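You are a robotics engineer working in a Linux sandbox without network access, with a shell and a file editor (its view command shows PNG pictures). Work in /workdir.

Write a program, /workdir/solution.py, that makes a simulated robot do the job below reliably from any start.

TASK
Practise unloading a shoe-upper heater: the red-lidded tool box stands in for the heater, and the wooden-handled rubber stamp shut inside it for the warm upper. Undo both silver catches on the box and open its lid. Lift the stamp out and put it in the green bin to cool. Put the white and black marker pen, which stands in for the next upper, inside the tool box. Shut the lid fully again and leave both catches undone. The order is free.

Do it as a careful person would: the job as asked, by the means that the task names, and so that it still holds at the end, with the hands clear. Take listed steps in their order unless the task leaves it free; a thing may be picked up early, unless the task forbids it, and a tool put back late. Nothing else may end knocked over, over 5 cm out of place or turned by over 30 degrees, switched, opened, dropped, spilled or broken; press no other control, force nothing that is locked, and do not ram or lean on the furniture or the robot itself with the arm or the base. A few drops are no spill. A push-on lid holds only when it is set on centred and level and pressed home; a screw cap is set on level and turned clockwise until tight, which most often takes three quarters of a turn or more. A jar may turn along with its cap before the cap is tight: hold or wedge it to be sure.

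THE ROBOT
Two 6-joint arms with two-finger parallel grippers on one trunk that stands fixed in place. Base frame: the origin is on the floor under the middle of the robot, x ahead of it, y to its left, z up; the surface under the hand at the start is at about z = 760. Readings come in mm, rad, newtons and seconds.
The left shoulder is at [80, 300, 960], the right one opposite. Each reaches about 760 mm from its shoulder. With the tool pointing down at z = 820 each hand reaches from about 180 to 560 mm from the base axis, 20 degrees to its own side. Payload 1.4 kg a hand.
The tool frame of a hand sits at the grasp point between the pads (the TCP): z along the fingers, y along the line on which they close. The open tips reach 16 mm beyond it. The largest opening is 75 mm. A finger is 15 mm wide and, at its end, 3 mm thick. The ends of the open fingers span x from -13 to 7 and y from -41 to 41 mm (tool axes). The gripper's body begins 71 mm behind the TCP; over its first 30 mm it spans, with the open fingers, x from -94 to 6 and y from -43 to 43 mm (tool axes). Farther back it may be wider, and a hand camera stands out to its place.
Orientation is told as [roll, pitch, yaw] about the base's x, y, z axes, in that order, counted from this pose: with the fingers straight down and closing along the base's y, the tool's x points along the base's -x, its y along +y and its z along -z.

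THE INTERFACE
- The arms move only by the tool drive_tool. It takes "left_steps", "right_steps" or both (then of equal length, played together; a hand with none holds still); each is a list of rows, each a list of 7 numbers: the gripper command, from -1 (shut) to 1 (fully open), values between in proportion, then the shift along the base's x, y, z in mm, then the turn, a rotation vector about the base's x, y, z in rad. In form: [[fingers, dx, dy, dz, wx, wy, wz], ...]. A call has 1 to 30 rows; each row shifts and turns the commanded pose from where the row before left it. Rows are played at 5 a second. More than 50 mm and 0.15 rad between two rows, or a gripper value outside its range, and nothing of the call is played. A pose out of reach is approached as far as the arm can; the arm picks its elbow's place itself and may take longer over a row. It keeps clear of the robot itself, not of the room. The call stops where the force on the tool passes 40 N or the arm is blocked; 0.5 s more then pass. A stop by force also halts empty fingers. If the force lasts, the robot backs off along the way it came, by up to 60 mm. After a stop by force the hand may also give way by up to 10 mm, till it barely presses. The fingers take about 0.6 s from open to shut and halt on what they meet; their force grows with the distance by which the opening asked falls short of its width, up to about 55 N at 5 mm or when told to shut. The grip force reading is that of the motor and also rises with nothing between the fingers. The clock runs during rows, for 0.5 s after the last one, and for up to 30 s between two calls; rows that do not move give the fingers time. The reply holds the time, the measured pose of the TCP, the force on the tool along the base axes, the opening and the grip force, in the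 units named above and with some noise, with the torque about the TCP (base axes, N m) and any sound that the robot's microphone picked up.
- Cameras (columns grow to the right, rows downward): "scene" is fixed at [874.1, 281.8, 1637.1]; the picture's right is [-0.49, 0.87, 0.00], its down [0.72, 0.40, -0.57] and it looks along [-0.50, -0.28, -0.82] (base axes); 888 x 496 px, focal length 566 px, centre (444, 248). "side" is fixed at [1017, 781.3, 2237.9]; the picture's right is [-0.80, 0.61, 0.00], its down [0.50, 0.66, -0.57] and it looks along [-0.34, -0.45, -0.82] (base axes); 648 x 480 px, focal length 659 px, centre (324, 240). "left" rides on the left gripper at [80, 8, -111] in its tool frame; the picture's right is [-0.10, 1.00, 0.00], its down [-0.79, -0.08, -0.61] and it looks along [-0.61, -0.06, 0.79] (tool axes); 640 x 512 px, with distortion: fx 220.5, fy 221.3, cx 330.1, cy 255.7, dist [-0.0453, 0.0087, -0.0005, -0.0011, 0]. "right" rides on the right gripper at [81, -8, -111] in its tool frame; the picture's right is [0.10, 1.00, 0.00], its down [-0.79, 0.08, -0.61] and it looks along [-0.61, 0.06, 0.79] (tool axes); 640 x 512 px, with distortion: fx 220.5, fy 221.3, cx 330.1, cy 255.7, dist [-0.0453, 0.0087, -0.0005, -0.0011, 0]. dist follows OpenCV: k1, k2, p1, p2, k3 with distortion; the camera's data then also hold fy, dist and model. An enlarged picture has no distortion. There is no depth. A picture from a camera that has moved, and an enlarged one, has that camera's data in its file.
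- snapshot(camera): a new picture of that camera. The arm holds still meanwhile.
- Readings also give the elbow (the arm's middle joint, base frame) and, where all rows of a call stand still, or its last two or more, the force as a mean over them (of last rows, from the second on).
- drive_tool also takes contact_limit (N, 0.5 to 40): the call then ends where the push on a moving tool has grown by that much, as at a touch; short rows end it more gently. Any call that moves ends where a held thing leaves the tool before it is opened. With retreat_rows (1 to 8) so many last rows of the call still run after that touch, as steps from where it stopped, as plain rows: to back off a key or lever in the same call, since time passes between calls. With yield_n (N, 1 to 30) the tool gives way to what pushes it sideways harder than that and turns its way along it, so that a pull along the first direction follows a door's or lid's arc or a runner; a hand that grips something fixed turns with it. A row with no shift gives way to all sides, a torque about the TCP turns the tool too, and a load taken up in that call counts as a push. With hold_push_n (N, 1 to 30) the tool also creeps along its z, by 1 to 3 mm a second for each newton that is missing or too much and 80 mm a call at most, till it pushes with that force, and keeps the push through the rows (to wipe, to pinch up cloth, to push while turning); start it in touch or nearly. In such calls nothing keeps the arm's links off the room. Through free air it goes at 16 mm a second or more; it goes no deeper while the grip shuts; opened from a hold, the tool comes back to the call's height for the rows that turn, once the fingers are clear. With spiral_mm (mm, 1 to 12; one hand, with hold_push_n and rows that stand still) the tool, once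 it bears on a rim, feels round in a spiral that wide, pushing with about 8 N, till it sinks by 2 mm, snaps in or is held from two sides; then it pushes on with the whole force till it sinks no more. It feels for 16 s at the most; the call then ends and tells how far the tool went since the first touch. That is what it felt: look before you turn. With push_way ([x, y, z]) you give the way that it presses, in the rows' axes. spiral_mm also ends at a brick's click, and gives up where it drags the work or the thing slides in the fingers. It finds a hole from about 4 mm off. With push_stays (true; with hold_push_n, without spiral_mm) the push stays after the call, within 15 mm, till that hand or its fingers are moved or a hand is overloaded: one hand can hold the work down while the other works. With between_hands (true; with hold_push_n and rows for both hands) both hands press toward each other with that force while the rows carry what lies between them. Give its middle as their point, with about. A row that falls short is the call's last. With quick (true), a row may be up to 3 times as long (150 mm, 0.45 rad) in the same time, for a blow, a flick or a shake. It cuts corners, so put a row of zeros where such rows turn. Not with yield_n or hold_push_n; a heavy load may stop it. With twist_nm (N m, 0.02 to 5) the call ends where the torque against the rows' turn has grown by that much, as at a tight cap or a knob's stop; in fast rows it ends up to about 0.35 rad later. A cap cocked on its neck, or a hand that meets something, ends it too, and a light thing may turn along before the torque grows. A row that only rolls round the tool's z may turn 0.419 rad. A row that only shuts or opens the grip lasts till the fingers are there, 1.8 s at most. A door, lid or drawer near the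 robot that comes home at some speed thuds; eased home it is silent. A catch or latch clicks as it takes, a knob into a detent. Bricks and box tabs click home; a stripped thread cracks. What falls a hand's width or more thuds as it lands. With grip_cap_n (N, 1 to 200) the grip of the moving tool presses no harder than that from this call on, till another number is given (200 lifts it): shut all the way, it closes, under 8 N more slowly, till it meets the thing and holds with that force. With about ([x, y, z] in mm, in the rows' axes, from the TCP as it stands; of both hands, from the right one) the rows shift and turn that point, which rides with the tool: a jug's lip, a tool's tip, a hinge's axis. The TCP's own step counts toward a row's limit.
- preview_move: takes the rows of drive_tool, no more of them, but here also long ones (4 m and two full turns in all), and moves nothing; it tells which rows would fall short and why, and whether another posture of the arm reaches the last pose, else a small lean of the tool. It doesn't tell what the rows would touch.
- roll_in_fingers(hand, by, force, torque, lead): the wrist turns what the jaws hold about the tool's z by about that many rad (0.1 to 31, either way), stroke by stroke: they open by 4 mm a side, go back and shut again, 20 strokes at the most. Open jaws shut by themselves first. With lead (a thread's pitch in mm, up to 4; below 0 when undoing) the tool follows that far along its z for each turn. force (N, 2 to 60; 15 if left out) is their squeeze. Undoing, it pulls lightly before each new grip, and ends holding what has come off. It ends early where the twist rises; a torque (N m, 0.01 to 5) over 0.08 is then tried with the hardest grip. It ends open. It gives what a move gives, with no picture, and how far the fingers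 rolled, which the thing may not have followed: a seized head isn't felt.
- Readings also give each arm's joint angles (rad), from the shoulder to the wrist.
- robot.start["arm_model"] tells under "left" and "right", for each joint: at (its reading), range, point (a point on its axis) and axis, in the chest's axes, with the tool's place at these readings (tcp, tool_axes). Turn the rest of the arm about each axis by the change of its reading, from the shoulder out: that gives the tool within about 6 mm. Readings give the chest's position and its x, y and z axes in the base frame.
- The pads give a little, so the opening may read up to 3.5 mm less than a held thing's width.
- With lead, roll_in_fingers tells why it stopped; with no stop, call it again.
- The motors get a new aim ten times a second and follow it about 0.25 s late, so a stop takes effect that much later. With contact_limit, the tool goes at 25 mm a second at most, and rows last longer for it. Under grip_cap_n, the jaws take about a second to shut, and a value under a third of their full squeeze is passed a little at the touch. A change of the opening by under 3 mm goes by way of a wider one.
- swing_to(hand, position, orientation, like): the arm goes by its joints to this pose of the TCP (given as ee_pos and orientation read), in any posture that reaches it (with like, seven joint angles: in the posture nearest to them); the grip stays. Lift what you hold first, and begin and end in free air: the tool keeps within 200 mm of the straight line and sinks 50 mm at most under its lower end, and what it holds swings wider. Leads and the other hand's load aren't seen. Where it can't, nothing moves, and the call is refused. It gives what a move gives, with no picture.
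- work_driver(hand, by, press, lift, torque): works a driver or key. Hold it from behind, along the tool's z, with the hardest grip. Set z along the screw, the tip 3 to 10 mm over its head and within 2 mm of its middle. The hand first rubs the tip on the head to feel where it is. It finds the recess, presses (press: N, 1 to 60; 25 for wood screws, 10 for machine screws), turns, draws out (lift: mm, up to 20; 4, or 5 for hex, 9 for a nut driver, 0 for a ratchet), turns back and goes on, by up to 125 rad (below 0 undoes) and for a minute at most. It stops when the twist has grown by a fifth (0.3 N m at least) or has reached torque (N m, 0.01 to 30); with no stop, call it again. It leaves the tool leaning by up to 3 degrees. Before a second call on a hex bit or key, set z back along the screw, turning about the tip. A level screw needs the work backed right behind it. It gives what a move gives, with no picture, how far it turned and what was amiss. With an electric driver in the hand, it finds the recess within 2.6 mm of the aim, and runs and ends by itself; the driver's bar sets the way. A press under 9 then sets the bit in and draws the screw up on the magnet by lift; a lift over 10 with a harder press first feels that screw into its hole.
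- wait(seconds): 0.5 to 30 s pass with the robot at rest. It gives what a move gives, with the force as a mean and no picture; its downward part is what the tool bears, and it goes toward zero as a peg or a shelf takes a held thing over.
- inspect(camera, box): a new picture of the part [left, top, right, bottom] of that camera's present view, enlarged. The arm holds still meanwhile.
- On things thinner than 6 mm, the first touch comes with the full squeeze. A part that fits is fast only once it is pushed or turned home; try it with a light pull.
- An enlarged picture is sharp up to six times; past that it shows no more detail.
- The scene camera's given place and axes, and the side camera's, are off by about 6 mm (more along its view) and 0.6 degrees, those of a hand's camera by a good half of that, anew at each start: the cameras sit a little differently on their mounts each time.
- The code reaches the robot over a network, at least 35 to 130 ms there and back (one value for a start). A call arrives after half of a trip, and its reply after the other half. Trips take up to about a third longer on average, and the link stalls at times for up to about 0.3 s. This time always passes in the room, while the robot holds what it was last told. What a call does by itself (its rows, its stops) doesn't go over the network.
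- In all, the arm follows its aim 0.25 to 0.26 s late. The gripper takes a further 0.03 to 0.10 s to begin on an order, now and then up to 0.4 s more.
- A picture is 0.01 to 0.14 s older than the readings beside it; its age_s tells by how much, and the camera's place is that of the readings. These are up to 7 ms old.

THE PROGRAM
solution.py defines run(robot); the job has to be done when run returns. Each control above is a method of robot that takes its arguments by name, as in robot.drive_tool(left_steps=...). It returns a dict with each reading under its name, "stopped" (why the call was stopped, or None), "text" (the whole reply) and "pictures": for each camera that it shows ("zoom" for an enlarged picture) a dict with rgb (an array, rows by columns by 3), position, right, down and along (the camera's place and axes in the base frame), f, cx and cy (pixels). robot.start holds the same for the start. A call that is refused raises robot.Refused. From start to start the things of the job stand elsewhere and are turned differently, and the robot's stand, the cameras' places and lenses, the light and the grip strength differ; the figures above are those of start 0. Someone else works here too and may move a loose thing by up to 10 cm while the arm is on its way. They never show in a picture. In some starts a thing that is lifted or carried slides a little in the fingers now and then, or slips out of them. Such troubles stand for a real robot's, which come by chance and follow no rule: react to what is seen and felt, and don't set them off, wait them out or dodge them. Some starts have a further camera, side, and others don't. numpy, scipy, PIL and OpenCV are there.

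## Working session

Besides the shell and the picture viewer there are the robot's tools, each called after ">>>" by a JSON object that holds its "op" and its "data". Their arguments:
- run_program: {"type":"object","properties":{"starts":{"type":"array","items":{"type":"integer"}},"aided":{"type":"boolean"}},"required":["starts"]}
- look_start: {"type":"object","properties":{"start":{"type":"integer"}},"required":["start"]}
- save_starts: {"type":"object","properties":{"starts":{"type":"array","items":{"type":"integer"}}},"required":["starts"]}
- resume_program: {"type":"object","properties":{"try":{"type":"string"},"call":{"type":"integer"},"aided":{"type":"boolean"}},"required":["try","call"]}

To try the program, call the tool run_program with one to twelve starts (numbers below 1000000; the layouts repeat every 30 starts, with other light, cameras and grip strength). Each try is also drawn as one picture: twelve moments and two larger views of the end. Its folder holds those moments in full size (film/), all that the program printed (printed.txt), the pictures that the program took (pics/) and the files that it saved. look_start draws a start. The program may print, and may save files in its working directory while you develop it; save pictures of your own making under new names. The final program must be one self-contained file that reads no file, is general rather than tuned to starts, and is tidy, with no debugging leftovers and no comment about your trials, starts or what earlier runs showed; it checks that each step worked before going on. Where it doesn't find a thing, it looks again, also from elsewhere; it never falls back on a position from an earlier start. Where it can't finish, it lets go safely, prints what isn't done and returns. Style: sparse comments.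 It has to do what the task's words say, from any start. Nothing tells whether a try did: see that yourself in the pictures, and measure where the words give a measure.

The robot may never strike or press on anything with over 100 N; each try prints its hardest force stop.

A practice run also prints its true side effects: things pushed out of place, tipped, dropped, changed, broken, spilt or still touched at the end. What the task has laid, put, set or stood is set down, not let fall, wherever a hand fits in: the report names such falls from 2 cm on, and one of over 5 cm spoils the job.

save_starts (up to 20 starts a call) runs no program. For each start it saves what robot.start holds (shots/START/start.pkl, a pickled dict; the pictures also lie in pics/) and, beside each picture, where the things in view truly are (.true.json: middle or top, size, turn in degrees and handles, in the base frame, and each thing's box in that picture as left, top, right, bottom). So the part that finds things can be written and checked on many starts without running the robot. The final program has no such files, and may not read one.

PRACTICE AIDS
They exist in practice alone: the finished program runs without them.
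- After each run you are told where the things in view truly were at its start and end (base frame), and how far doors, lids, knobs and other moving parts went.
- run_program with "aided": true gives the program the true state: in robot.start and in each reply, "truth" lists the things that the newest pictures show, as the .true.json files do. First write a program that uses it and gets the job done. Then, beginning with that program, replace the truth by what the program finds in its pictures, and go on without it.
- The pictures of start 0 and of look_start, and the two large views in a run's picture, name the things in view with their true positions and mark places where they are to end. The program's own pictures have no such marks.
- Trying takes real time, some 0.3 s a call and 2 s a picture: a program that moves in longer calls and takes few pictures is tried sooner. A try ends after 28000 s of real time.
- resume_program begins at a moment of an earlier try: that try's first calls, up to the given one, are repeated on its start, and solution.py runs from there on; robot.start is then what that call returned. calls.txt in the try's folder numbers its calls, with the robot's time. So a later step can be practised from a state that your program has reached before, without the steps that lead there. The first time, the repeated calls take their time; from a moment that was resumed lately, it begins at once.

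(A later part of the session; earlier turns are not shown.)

```bash
cd /workdir && sed -n '481,/^FULL_OPENING/p' solution.py; awk '/^        return self.robot.snapshot/{f=1;next} /^POSTURES/{f=0} f' solution.py
```

```text
        return self.box_at(self.x)

    @property
    def lid(self):
        return self.x[self.part["lid"]][0]

    def reset(self, key, value, spread):
        part = self.part[key]
        self.x[part] = value
        self.P[part, :] = self.P[:, part] = 0
        self.loosen(key, spread)

    def loosen(self, key, spread):
        self.P[self.part[key], self.part[key]] += np.diag(np.square(spread))

    def likeness(self, hand, q):
        return 0.9 * np.exp(-np.sum((q - self.seen_at[hand]) ** 2, axis=-1) / 0.8)

    def tool(self, hand, q, x=None, play=None):
        """Where the tool truly is when the joints read q."""
        x = self.x if x is None else x
        play = self.likeness(hand, q) if play is None else play
        T = shifted(tool_pose(hand, q + x[self.part[hand, "joints"]]), x[self.part[hand, "root"]])
        return T @ nudge(play * x[self.part[hand, "play"]])

    def reading_for(self, hand, T):
        """The joint readings at which the tool truly is at T."""
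        offsets = self.x[self.part[hand, "joints"]]
        T = shifted(T, -self.x[self.part[hand, "root"]])
        play = self.likeness(hand, joints_for(hand, T)[0] - offsets) * self.x[self.part[hand, "play"]]
        return joints_for(hand, T @ inverse(nudge(play)))[0] - offsets

    def slack(self, hand, T):
        return joints_for(hand, shifted(T, -self.x[self.part[hand, "root"]]))[1]

    def absorb(self, G, change, information):
        S = G @ self.P @ G.T
        gain = self.P @ G.T
        self.x = self.x + gain @ np.linalg.solve(S, change)
        self.P = self.P - gain @ np.linalg.solve(information @ S + np.eye(len(S)), information) @ gain.T
        self.P = (self.P + self.P.T) / 2

    def see_gripper(self, hand, view):
        part = self.part[hand, "mount"]
        edges = gripper_edges(hand)
        fit = fit_edges(view, lambda x: edges,
                        lambda x, points, kind: apply(inverse(CAMERA_MOUNT[hand] @ nudge(self.x[part] + x)), points),
                        self.P[part, part], 20)
        if fit.share > 0.7:
            self.absorb(np.eye(len(self.x))[part], fit.x, fit.information)

    def camera_model(self, camera, view, q):
        """The camera's pose as a function of the state."""
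        if camera not in SIDE:
            given = view.T
            return lambda x: given @ nudge(x[self.part[camera]])
        part, keep = self.part[camera, "play"], self.likeness(camera, q)
        self.x[part] *= keep
        self.P[part, :] *= keep
        self.P[:, part] *= keep
        self.loosen((camera, "play"), self.PLAY * np.sqrt(1 - keep ** 2))
        self.seen_at[camera] = q
        return lambda x: self.tool(camera, q, x, 1.0) @ CAMERA_MOUNT[camera] @ nudge(x[self.part[camera, "mount"]])

    def see_box(self, camera, camera_at, view):
        """Fits the box's edges. If a hand's view fits far better once its calibration is doubted, the doubt is kept."""
        start, lid = inverse(self.box) @ camera_at(self.x), self.lid
        _, G = slopes(lambda x: np.r_[nudge_of(inverse(self.box_at(x) @ start) @ camera_at(x)), x[self.part["lid"]]],
                      self.x)

        def placed(x, points, kind):
            points = np.where(kind[:, None] == BODY_EDGE, points, apply(lid_pose(x[6]), points))
            return apply(inverse(start @ nudge(x)), points)

        def fit_with(P):
            return best_fit(view, lambda x: box_edges((start @ nudge(x))[:3, 3], lid + x[6]), placed, G @ P @ G.T)

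        P, fit = self.P, fit_with(self.P)
        if camera in SIDE and fit.share < 0.7:
            doubt = np.zeros(len(self.x))
            for key in ("joints", "root", "play"):
                doubt[self.part[camera, key]] = self.spreads[self.part[camera, key]] ** 2
            freer = fit_with(P + np.diag(doubt))
            if freer.count > 1.2 * fit.count + 5 and freer.share > 0.6:
                P, fit = P + np.diag(doubt), freer
        surprise = fit.x @ np.linalg.solve(G @ P @ G.T, fit.x)
        good = fit.count >= 25 and fit.share >= 0.5 and (surprise < 60 or fit.share > 0.7)
        if good:
            self.P = P
            self.absorb(G, fit.x, fit.information)
        return good


def plan_view(view, image, low, high, z, cell):
    """An image resampled on a level grid (rows along y), and where the picture shows that grid."""
    x, y = np.meshgrid(np.arange(low[0], high[0], cell), np.arange(low[1], high[1], cell))
    pixels = view.project(np.stack([x, y, np.full(x.shape, z)], -1))
    return view.sample(pixels, image), view.shows(pixels)


def find_box(views):
    """x, y and yaw of the largest lid-shaped red patch, with its front toward the robot."""
    low, high, cell = np.array([0.0, -800.0]), np.array([1200.0, 800.0]), 8.0
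    evidence = 0
    for view in views:
        red, shown = plan_view(view, redness(view.soft), low, high, TABLE_Z + 160, cell)
        evidence = evidence + (2 * red - 1) * shown
    x, y = np.meshgrid(*[np.arange(-36, 37) * cell] * 2)
    best = (0.0, None)
    for yaw in np.radians(np.arange(0, 180, 2.5)):
        along, across = x * np.cos(yaw) + y * np.sin(yaw), y * np.cos(yaw) - x * np.sin(yaw)
        out = np.maximum(np.abs(along) - BOX_HALF[0], np.abs(across) - BOX_HALF[1])
        kernel = np.clip(-out / 10, -1, 1) * (out < 35)
        score = cv2.filter2D(np.float32(evidence), -1, np.float32(kernel / np.abs(kernel).sum()))
        row, col = np.unravel_index(score.argmax(), score.shape)
        if score[row, col] > best[0]:
            place = low + cell * np.array([col, row])
            away = place @ [-np.sin(yaw), np.cos(yaw)] > 0
            best = (score[row, col], np.r_[place, yaw if away else yaw - np.pi])
    return best[1] if best[0] > 0.35 else None


FULL_OPENING = 75.0


TRUNK = [block(pose(), [-70, -450, 700], [185, 450, 872]), block(pose(), [-90, -40, 700], [0, 40, 1900])]
BENCH = block(pose(), [-2000, -2000, 0], [2000, 2000, TABLE_Z])
LOW_CLUTTER = 16.0
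REST = np.array([-0.15, -0.15, 1.55, 1.25, np.pi / 2, 0.0])
DETOURS = np.random.default_rng(1).uniform([-0.4, -0.5, 0.7, -0.9, 1.0, -1.6], [1.0, 0.9, 2.3, 1.4, 2.1, 1.6], (500, 6))
SIDESTEPS = np.vstack([step * np.delete(np.indices((3, 3, 3)).reshape(3, -1).T - 1, 13, 0) for step in (45, 100)])
JOINT_COST = np.array([1.0, 1.0, 0.8, 0.6, 0.5, 0.25])


def tub(T, half, wall, floor, height):
    (x, y), w = half, wall
    return [block(T, [-x, -y, 0], [x, y, floor]),
            block(T, [-x, -y, 0], [x, w - y, height]), block(T, [-x, y - w, 0], [x, y, height]),
            block(T, [-x, -y, 0], [w - x, y, height]), block(T, [x - w, -y, 0], [x, y, height])]


def box_blocks(box, angle):
    lid = box @ lid_pose(angle)
    return tub(box, BOX_HALF, 10, 4, RIM_Z) + [
        block(lid, [*-BOX_HALF, RIM_Z], [*BOX_HALF, LID_TOP]),
        block(lid, [-86, -13, LID_TOP], [86, 13, 212]),
        block(lid, [-36, -115, 126], [36, -104, 134]),
        block(box, HINGE - [200, 5, 5], HINGE + [200, 5, 5]),
        *[block(box, [x - 17, -152, 84], [x + 17, -104, 144]) for x in CATCH_X]]


class Space:
    """The room that one arm has among solid blocks and the other arm."""

    def __init__(self, rig, hand, blocks, mate_joints):
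        self.rig, self.hand, self.blocks = rig, hand, blocks + TRUNK + [BENCH]
        self.opening, self.load = rig.opening(hand), bulk_of(rig.held[hand])
        centres, radii = arm_balls(other(hand), mate_joints, FULL_OPENING)
        fingers = apply(tool_pose(other(hand), mate_joints), [-10, 0, -25])
        self.mate = np.vstack([np.c_[centres, radii + 25][radii > 20], [*fingers, 105]])

    def gaps(self, q):
        """The room left by the fingers with their load, and by the rest of the arm."""
        centres, radii = arm_balls(self.hand, q, self.opening, self.load)
        gap = distance_to(self.blocks, centres)
        for *centre, radius in self.mate:
            gap = np.minimum(gap, np.linalg.norm(centres - centre, axis=-1) - radius)
        near = FINGERS + (0 if self.load is None else len(self.load))
        gap[..., near:] = np.minimum(gap[..., near:], centres[..., near:, 2] - TABLE_Z - LOW_CLUTTER)
        return (gap - radii)[..., :near].min(-1), (gap - radii)[..., near:].min(-1)

    def gap(self, q):
        return np.minimum(*self.gaps(q))

    def passes(self, a, b, margin):
        q = np.linspace(a, b, int(np.abs((b - a) * JOINT_COST).sum() / 0.05) + 3)
        gap = self.gap(q)
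        gone = np.r_[0, np.cumsum(np.linalg.norm(np.diff(tool_pose(self.hand, q)[:, :3, 3], axis=0), axis=1))]
        needed = np.minimum(gap[0] + 0.12 * gone, gap[-1] + 0.12 * (gone[-1] - gone)) - 4
        return (gap >= np.minimum(needed, margin)).all()

    def ways_out(self, q, margin):
        """The roomiest postures that a short shift of the tool leads to."""
        near, slack = joints_for(self.hand, shifted(tool_pose(self.hand, q), SIDESTEPS))
        clear = (near[k] for k in np.argsort(-self.gap(near)) if slack[k] > 0.03 and self.passes(q, near[k], margin))
        return list(islice(clear, 8))

    def route(self, start, goal, margin=35, leeway=150):
        """A clear way near the straight one, in short legs through a cloud of postures, checked lazily."""
        if self.passes(start, goal, margin):
            return [goal]
        straight = tool_pose(self.hand, np.linspace(start, goal, 7))[:, None]
        beside, slack = joints_for(self.hand, shifted(straight, 1.3 * SIDESTEPS).reshape(-1, 4, 4))
        cloud = np.vstack([beside[slack > 0.05], DETOURS])
        nodes = np.vstack([start, goal, *self.ways_out(start, margin), *self.ways_out(goal, margin),
                           cloud[self.gap(cloud) > margin + 10]])
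        astray = np.linalg.norm((tool_pose(self.hand, nodes) - straight)[..., :3, 3], axis=-1).min(0)
        cost = np.linalg.norm((nodes[:, None] - nodes) * JOINT_COST, axis=-1) ** 3 + 0.15 + (astray / leeway) ** 2
        cleared = set()
        for _ in range(700):
            before = csgraph.dijkstra(cost, indices=1, return_predecessors=True)[1]
            way = [0]
            while way[-1] != 1 and before[way[-1]] >= 0:
                way.append(before[way[-1]])
            for leg in set(zip(way, way[1:])) - cleared:
                if self.passes(nodes[leg[0]], nodes[leg[1]], margin):
                    cleared.add(leg)
                else:
                    cost[leg] = cost[leg[::-1]] = np.inf
                    cost[list(leg)] += 0.15
            if way[-1] == 1 and cleared.issuperset(zip(way, way[1:])):
                return list(nodes[way[1:]])
        if margin > 20:
            return self.route(start, goal, margin - 10, 3 * leeway)
        raise Trouble(f"the {self.hand} arm has no clear way")

    def go(self, goal):
        self.rig.check_aim(self.hand)
        way = [self.rig.joints(self.hand)]
        way += self.route(way[0], goal)
        q = np.vstack([joints_between(self.hand, a, b, 30) for a, b in zip(way, way[1:])])
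        self.rig.track(self.hand, tool_pose(self.hand, q))

    def rate(self, moves, cost, finger_room=-np.inf, arm_room=12):
        """The cost of each series of tool poses, raised where reach or room is short; only the cheapest are finite."""
        slack = self.rig.belief.slack(self.hand, moves).min(-1)
        cost = np.where(slack > 0.06, cost + 4 * np.maximum(0.25 - slack, 0), np.inf)
        order, batch = np.argsort(cost)[:np.isfinite(cost).sum()], 1200 // moves.shape[1]
        total = np.full(len(cost), np.inf)
        for picks in (order[k:k + batch] for k in range(0, len(order), batch)):
            if cost[picks[0]] > total.min() + 1:
                break
            fingers, arm = (gap.min(-1) for gap in self.gaps(joints_for(self.hand, moves[picks])[0]))
            tight = np.maximum(arm_room + 20 - arm, 0) / 15 + np.maximum(finger_room + 8 - fingers, 0) / 8
            total[picks] = np.where((fingers > finger_room) & (arm > arm_room), cost[picks] + tight, np.inf)
        return total


def against_flanks(channel, cell, operation):
    """A channel over what is left of it once narrow light or dark stripes are wiped out."""
    disc = cv2.getStructuringElement(cv2.MORPH_ELLIPSE, (int(18 / cell) * 2 + 1,) * 2)
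    return (channel + 8) / (cv2.morphologyEx(channel, operation, disc) + 8)


def pen_white(rgb, cell, on_bench):
    pale = ramp(np.ptp(rgb, axis=-1) / (rgb.max(-1) + 1), 0.36, 0.2)
    return pale * ramp(against_flanks(rgb[..., 2], cell, cv2.MORPH_OPEN), 1.3, 1.9) * ramp(rgb.max(-1), 70, 100)


def pen_black(rgb, cell, on_bench):
    warmth = (rgb[..., :2].max(-1) - rgb[..., 2]) / (rgb.max(-1) + 15)
    grey = ramp(warmth / np.clip(np.percentile(warmth, 65), 0.2, 0.45), 0.7, 0.35) * ramp(warmth, -0.4, -0.25)
    darker = ramp(against_flanks(rgb[..., 0], cell, cv2.MORPH_CLOSE), 0.68, 0.5)
    on_floor = (1 + darker) / 2 * (1 - redness(rgb)) * (1 - greenness(rgb))
    return ramp(rgb.max(-1), 170, 110) * np.where(on_bench, grey, on_floor)


def stamp_wood(rgb, cell, on_bench):
    wood = woodness(rgb)
    hue = (rgb[..., 1] - rgb[..., 2]) / np.maximum(rgb[..., 0] - rgb[..., 2], 1)
    bench = on_bench & (wood > 0.9)
    usual = np.median(hue[bench]) if bench.mean() > 0.2 else 0.66
    return wood * np.where(on_bench, ramp(usual - hue, 0.06, 0.14), 1)


def bin_green(rgb, cell, on_bench):
    r, g, b = np.moveaxis(rgb, -1, 0)
    return ramp((g - r) / (g + 12), -0.03, 0.06) * ramp((g - b) / (g + 12), 0.1, 0.2)


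def pad_blue(rgb, cell, on_bench):
    return ramp((rgb[..., 2] - rgb[..., 0]) / (rgb[..., 2] + 12), 0.2, 0.35)


def pad_grey(rgb, cell, on_bench):
    return ramp(np.ptp(rgb, axis=-1) / (rgb.max(-1) + 12), 0.22, 0.12) * on_bench


def cuboid(low, high):
    return np.array(grid(*zip(low, high)), float).T


def turned_part(profile, axis):
    a = np.arange(12) * np.pi / 6
    return np.roll(np.vstack([np.c_[np.full(12, at), r * np.cos(a), r * np.sin(a)] for at, r in profile]), axis, 1)


def grid(*values):
    return [a.ravel() for a in np.meshgrid(*values, indexing="ij")]


class Shape:
    """parts: convex pieces by colour; rests: the poses it can lie in; balls: its bulk; widths: in a sound grip."""

    def __init__(self, name, size, parts, rests, balls=(), widths=None):
        self.name, self.size, self.parts, self.rests = name, size, parts, rests
        self.balls, self.widths = np.array(balls, float), widths


PEN = Shape(
    "marker pen", 70,
    {pen_white: [turned_part([(-59, 8.3), (21, 8.3)], 0)],
     pen_black: [turned_part([(24, 9), (66, 9)], 0), turned_part([(-68, 7), (-62, 7)], 0)]},
    [pose(p=[0, 0, 9])], [[x, 0, 0, 9] for x in range(-60, 61, 15)], (11, 22))
STAMP = Shape(
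    "stamp", 50,
    {stamp_wood: [cuboid([-30, -15.5, -35], [30, 15.5, -17]), turned_part([(-17, 8), (0, 6.5)], 2),
                  turned_part([(0, 6.5), (17, 14), (24, 15), (32, 12.5), (38.5, 4)], 2)]},
    [pose(p=[0, 0, 39]), pose(turn([np.pi / 2, 0, 0]), [0, 0, 16]), pose(turn([0, 1.95, 0]), [0, 0, 23])],
    [[x, y, -29, 10] for x in (-22, 0, 22) for y in (-7, 7)] + [[0, 0, -5, 9], [0, 0, 23, 16]], (8, 40))
BIN = Shape(
    "green bin", 100,
    {bin_green: [cuboid([-48, -70, -35], [48, 68, -3]), cuboid([-54, 66, -10], [54, 74, 35]),
                 cuboid([-54, -72, -10], [-47, 74, 35]), cuboid([47, -72, -10], [54, 74, 35])]},
    [pose(p=[0, 0, 35])])
INK_PAD = Shape(
    "ink pad", 90,
    {pad_blue: [cuboid([-50, -67, 2], [50, -4, 4])], pad_grey: [cuboid([-53, 2, -7], [53, 70, -3])]},
    [pose(p=[0, 0, 8])], [[x, y, 0, 8] for x in (-47, 47) for y in (-64, 64)])
BIN_HALF, BIN_HEIGHT, FLOOR = np.array([55.0, 75.0]), 70.0, 4.0


def first_hit(blocks, eye, rays):
    """How far each ray runs before it meets a block."""
    nearest = np.full(rays.shape[:-1], np.inf)
    for into, half in blocks:
        start, way = apply(into, eye), rays @ into[:3, :3].T + 1e-9
        t0, t1 = (-half - start) / way, (half - start) / way
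        enter, leave = np.minimum(t0, t1).max(-1), np.maximum(t0, t1).min(-1)
        nearest = np.where((enter < leave) & (enter > 0), np.minimum(nearest, enter), nearest)
    return nearest


def evidence_for(shape, view, points, cell, blocks):
    """For each colour of a shape, from -1 to 1, whether a grid of points shows it; 0 where they are hidden."""
    pixels = view.project(points)
    hit = first_hit(blocks, view.eye, unit(points - view.eye))
    shown = view.shows(pixels, 1) & (hit > np.linalg.norm(points - view.eye, axis=-1))
    on_bench = ndimage.binary_dilation(np.isinf(hit), iterations=int(6 / cell))
    rgb = view.sample(pixels)
    return [np.float32((2 * colour(rgb, cell, on_bench) - 1) * shown) for colour in shape.parts], shown


def silhouette(pieces, size):
    mask = np.zeros((size, size), np.uint8)
    for pixels in pieces:
        cv2.fillConvexPoly(mask, cv2.convexHull(np.int32((pixels + size // 2) * 16)), 1, cv2.LINE_8, 4)
    return mask


def fringe(mask, cell):
    away = cv2.distanceTransform(1 - mask, cv2.DIST_L2, 3) * cell
    return (away > 3.5) & (away < 14)


class Patch:
    """The part of a view round a point, straightened and to scale."""

    def __init__(self, shape, view, point, blocks):
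        self.shape, self.cell, self.size = shape, shape.size / 55, 181
        self.into = inverse(pose(axes(point - view.eye, view.T[:3, 1]), view.eye))
        distance = np.linalg.norm(point - view.eye)
        self.focal = distance / self.cell
        u, v = np.meshgrid(*[np.arange(self.size) - self.size // 2] * 2)
        rays = unit(np.stack([u, v, np.full(u.shape, self.focal)], -1)) @ self.into[:3, :3]
        depth = np.minimum(distance, (TABLE_Z + 10 - view.eye[2]) / np.minimum(rays[..., 2:], -1e-3))
        self.evidence, self.shown = evidence_for(shape, view, view.eye + rays * depth, self.cell, blocks)
        self.weight = min(1.0, 300 / distance)

    def masks(self, T):
        local = [[apply(self.into @ T, piece) for piece in pieces] for pieces in self.shape.parts.values()]
        masks = [silhouette([p[:, :2] / p[:, 2:] * self.focal for p in pieces], self.size) for pieces in local]
        return [mask * (sum(masks) == 1) for mask in masks]

    def score(self, T):
        return self.weight * sum(cv2.mean(e, mask)[0] * cv2.countNonZero(mask)
                                 for e, mask in zip(self.evidence, self.masks(T)))

    def tally(self, T):
        """For each colour: the area that shows it as expected, the area that shows or spills over, the whole area."""
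        leeway = np.stack(grid([0, -3, 3, -6, 6], [0, -3, 3, -6, 6]), 1) @ self.into[:2, :3]
        masks = self.masks(max(shifted(T, leeway), key=self.score))
        around = fringe(np.max(masks, 0), self.cell)
        return self.weight * np.array([
            [(e[mask > 0] >= 0).sum() - (~self.shown[mask > 0]).sum(),
             self.shown[mask > 0].sum() + (e[around & fringe(mask, self.cell)] > 0).sum(), mask.sum()]
            for e, mask in zip(self.evidence, masks)])


def resting(place, rest):
    return pose(turn([0, 0, place[2]]), [place[0], place[1], TABLE_Z]) @ rest


def likely_places(shape, views, blocks, middle, reach):
    """Peaks of the match between the views, laid flat on the bench, and the shape from above."""
    cell = shape.size / 20
    x, y = np.meshgrid(*[np.arange(m - reach - shape.size, m + reach + shape.size, cell) for m in middle[:2]])
    points = np.stack([x, y, np.full(x.shape, TABLE_Z + min(rest[2, 3] for rest in shape.rests))], -1)
    evidence = sum(np.array(evidence_for(shape, view, points, cell, blocks)[0]).clip(0) for view in views)
    yaws, scores = np.radians(np.arange(0, 360, 10)), []
    for yaw in yaws:
        T = resting([0, 0, yaw], shape.rests[0])
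        masks = [silhouette([apply(T, piece)[:, :2] / cell for piece in pieces], 53) for pieces in shape.parts.values()]
        kernels = [np.float32(mask - 0.6 * fringe(mask, cell)) for mask in masks]
        scores.append(sum(cv2.filter2D(e, -1, kernel) for e, kernel in zip(evidence, kernels)))
    best = np.max(scores, 0) * (np.hypot(x - middle[0], y - middle[1]) < reach)
    peaks = np.argwhere((best == ndimage.maximum_filter(best, 25)) & (best > 0.3 * best.max()) & (best > 0))
    peaks = sorted(map(tuple, peaks), key=lambda peak: -best[peak])[:5]
    return [np.array([x[peak], y[peak], yaws[np.argmax([score[peak] for score in scores])]]) for peak in peaks]


def climb(score, place, steps, size):
    best = score(place)
    ways = np.array([[1, 0, 0], [0, 1, 0], [0.7, 0.7, 0], [0.7, -0.7, 0], [0, 0, 1.5 / size]])
    for step in steps:
        for _ in range(8):
            tries = place + step * np.vstack([ways, -ways])
            scores = [score(p) for p in tries]
            if max(scores) <= best:
                break
            best, place = max(scores), tries[np.argmax(scores)]
    return best, place


def fit_shape(shape, views, blocks, guess, rests, yaws, least_match):
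    """The pose near a guess that covers a thing's colours best, and from 0 to 1 how surely it is that thing."""
    floor = FLOOR * (distance_to(blocks, np.r_[guess[:2], TABLE_Z + 2]) < 0) * UP
    patches = [Patch(shape, view, resting(guess, shape.rests[-1])[:3, 3] + floor, blocks) for view in views]
    fits = []
    for rest in rests:
        def score(place):
            T = shifted(resting(place, rest), floor)
            return sum(patch.score(T) for patch in patches)

        _, place = max((climb(score, guess + [0, 0, yaw], (9, 4), shape.size) for yaw in yaws), key=lambda fit: fit[0])
        value, place = climb(score, place, (2, 0.7), shape.size)
        fits.append((value * (1.0 if rest is shape.rests[0] else 0.9), shifted(resting(place, rest), floor)))
    value, T = max(fits, key=lambda fit: fit[0])
    right, shown, whole = sum(patch.tally(T) for patch in patches).T
    match, share = np.exp(np.log((right + 0.03 * whole) / (shown + 0.06 * whole)).mean()), right[0] / whole[0]
    return T, match * share ** 0.3 * (match > least_match and share > 0.2)


def find(shape, views, blocks, middle, reach, last=None, least_match=0.64):
    """The pose of a thing at rest within reach of a point, or None. Its last pose has a head start."""
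    yaws = [0.0] if len(shape.parts) > 1 else np.arange(8) * np.pi / 4
    fits = [(None, 1e-9)] + [fit_shape(shape, views, blocks, guess, shape.rests, yaws, least_match)
                             for guess in likely_places(shape, views, blocks, middle, reach)]
    if last is not None:
        rest = max(shape.rests, key=lambda rest: np.abs(rest[2, :3]) @ np.abs(last[2, :3]))
        level = np.abs(rest[2, ::2]).argmin() * 2
        yaw = np.arctan2(*last[1::-1, level]) - np.arctan2(*rest[1::-1, level])
        T, sureness = fit_shape(shape, views, blocks, np.r_[last[:2, 3], yaw], [rest], [0.0], least_match - 0.09)
        fits.append((T, 1.2 * sureness))
    return max(fits, key=lambda fit: fit[1])[0]


TIP = np.array([3.0, 0.0, 16.0])
KNOB = np.array([0.0, 0.0, 23.0])
KNOB_IN_TOOL = np.array([-6.0, 0.0, 1.0])


def with_tip(R, point, tip=TIP):
    return pose(R, point - (R @ np.asarray(tip, float)[..., None])[..., 0])


def euler(order, *degrees):
    angles = np.stack(np.broadcast_arrays(*degrees), -1)
    return Rotation.from_euler(order, angles.reshape(-1, 3), degrees=True).as_matrix().reshape(angles.shape + (3,))


def leaning(tilt, heading, roll=0.0):
    """Tool axes tilted from straight down toward a heading (from +y toward -x), the camera behind unless rolled."""
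    return euler("ZXZ", heading, tilt, roll) @ axes(-UP, [-1, 0, 0])


def both_ways(*values):
    return [0, *values, *np.negative(values)]


def lowest_fingertip(R, opening):
    return (R @ cuboid([-4, -opening / 2 - 2.5, 16], [6, opening / 2 + 2.5, 16]).T)[..., 2, :].min(-1)


def on_bar(along, pitch, lean, flip, depth=None):
    """Tool poses on a bar along x; without a depth, the fingertips end 8 mm below its axis."""
    R = euler("XYZ", lean, pitch, flip) @ axes(-UP, [0, 1, 0])
    back = (8 + lowest_fingertip(R, 17)) / R[:, 2, 2] if depth is None else np.full(len(R), 16.0 - depth)
    return pose(R, np.outer(along, [1, 0, 0]) - R[..., 2] * back[:, None])


def pen_grasps(T):
    """Tool poses on a lying pen, their cost, and the pen's pose in the tool once the jaws have turned it square."""
    misfits = np.array([(skew, 0) for skew in both_ways(10, 20, 30)] + [(0, aside) for aside in (-15, -8, 8, 15)])
    along, pitch, lean, flip, k = grid(both_ways(22, 42, 52, 61), both_ways(10, 20, 30, 40, 45, 50, 55, 60),
                                       both_ways(7, 14, 20, 25, 30, 35), [0, 180], np.arange(len(misfits)))
    skew, aside = misfits[k].T
    hold, spot = on_bar(along, pitch, lean, flip), np.outer(along, [1, 0, 0])
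    cost = np.square([(np.abs(along) - 20) / 25, pitch / 60, lean / 13, skew / 20, aside / 5]).sum(0)
    return (T @ with_tip(euler("ZXZ", skew, 0, 0), np.c_[along, aside, 0 * k], spot) @ hold, cost,
            inverse(hold) @ pose(euler("XYZ", lean, 0, 0)))


def stamp_grasps(T):
    tilt, heading, roll = grid(np.arange(0, 56, 5), np.arange(0, 360, 10), np.arange(-180, 180, 30))
    R = leaning(tilt, heading, roll)
    knob = apply(T, KNOB)
    grasps = with_tip(R, knob + UP * 3 * (T[2, 2] < 0.7), KNOB_IN_TOOL)
    return grasps, (tilt / 45) ** 2 + (R[:, 2, 1] / 0.5) ** 2, inverse(grasps) @ T


GRASPS = {PEN: pen_grasps, STAMP: stamp_grasps}


def places_for(held, spots, spot_cost, carried):
    """Poses of a held thing, now with the axes carried, when it is set down on spots, and their cost."""
    leans = np.arange(-30, 31, 10) if held.shape is PEN else [0]
    k, yaw, lean = grid(np.arange(len(spots)), np.arange(0, 360, 7.5), leans)
    R = euler("ZXZ", yaw, lean, 0)
    if held.shape is STAMP:
        up = UP if carried[2, 2] > 0.6 else unit(carried[2] * [1, 1, 0])
        R = R @ axes(up, np.cross(up, [0.3, 0.5, 0.8])).T
    height = -(held.shape.balls[:, :3] @ R[:, 2].T - held.shape.balls[:, 3:]).min(0)
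    tools = pose(R) @ inverse(held.in_tool)
    height = np.maximum(height, -tools[:, 2, 3] - lowest_fingertip(tools[:, :3, :3], held.shape.widths[1]))
    return pose(R, spots[k] + np.outer(height, UP)), spot_cost[k] + (lean / 30) ** 2


def ways_up(T, heights):
    """For each pose, first the way straight up from it, then the way back along the fingers."""
    back = UP - (T[:, :3, 2] * [1, 1, 0]) / np.maximum(-T[:, 2:3, 2], 0.6)
    return np.concatenate([np.stack([shifted(T, height * way) for height in heights], 1) for way in (UP, back)])
```

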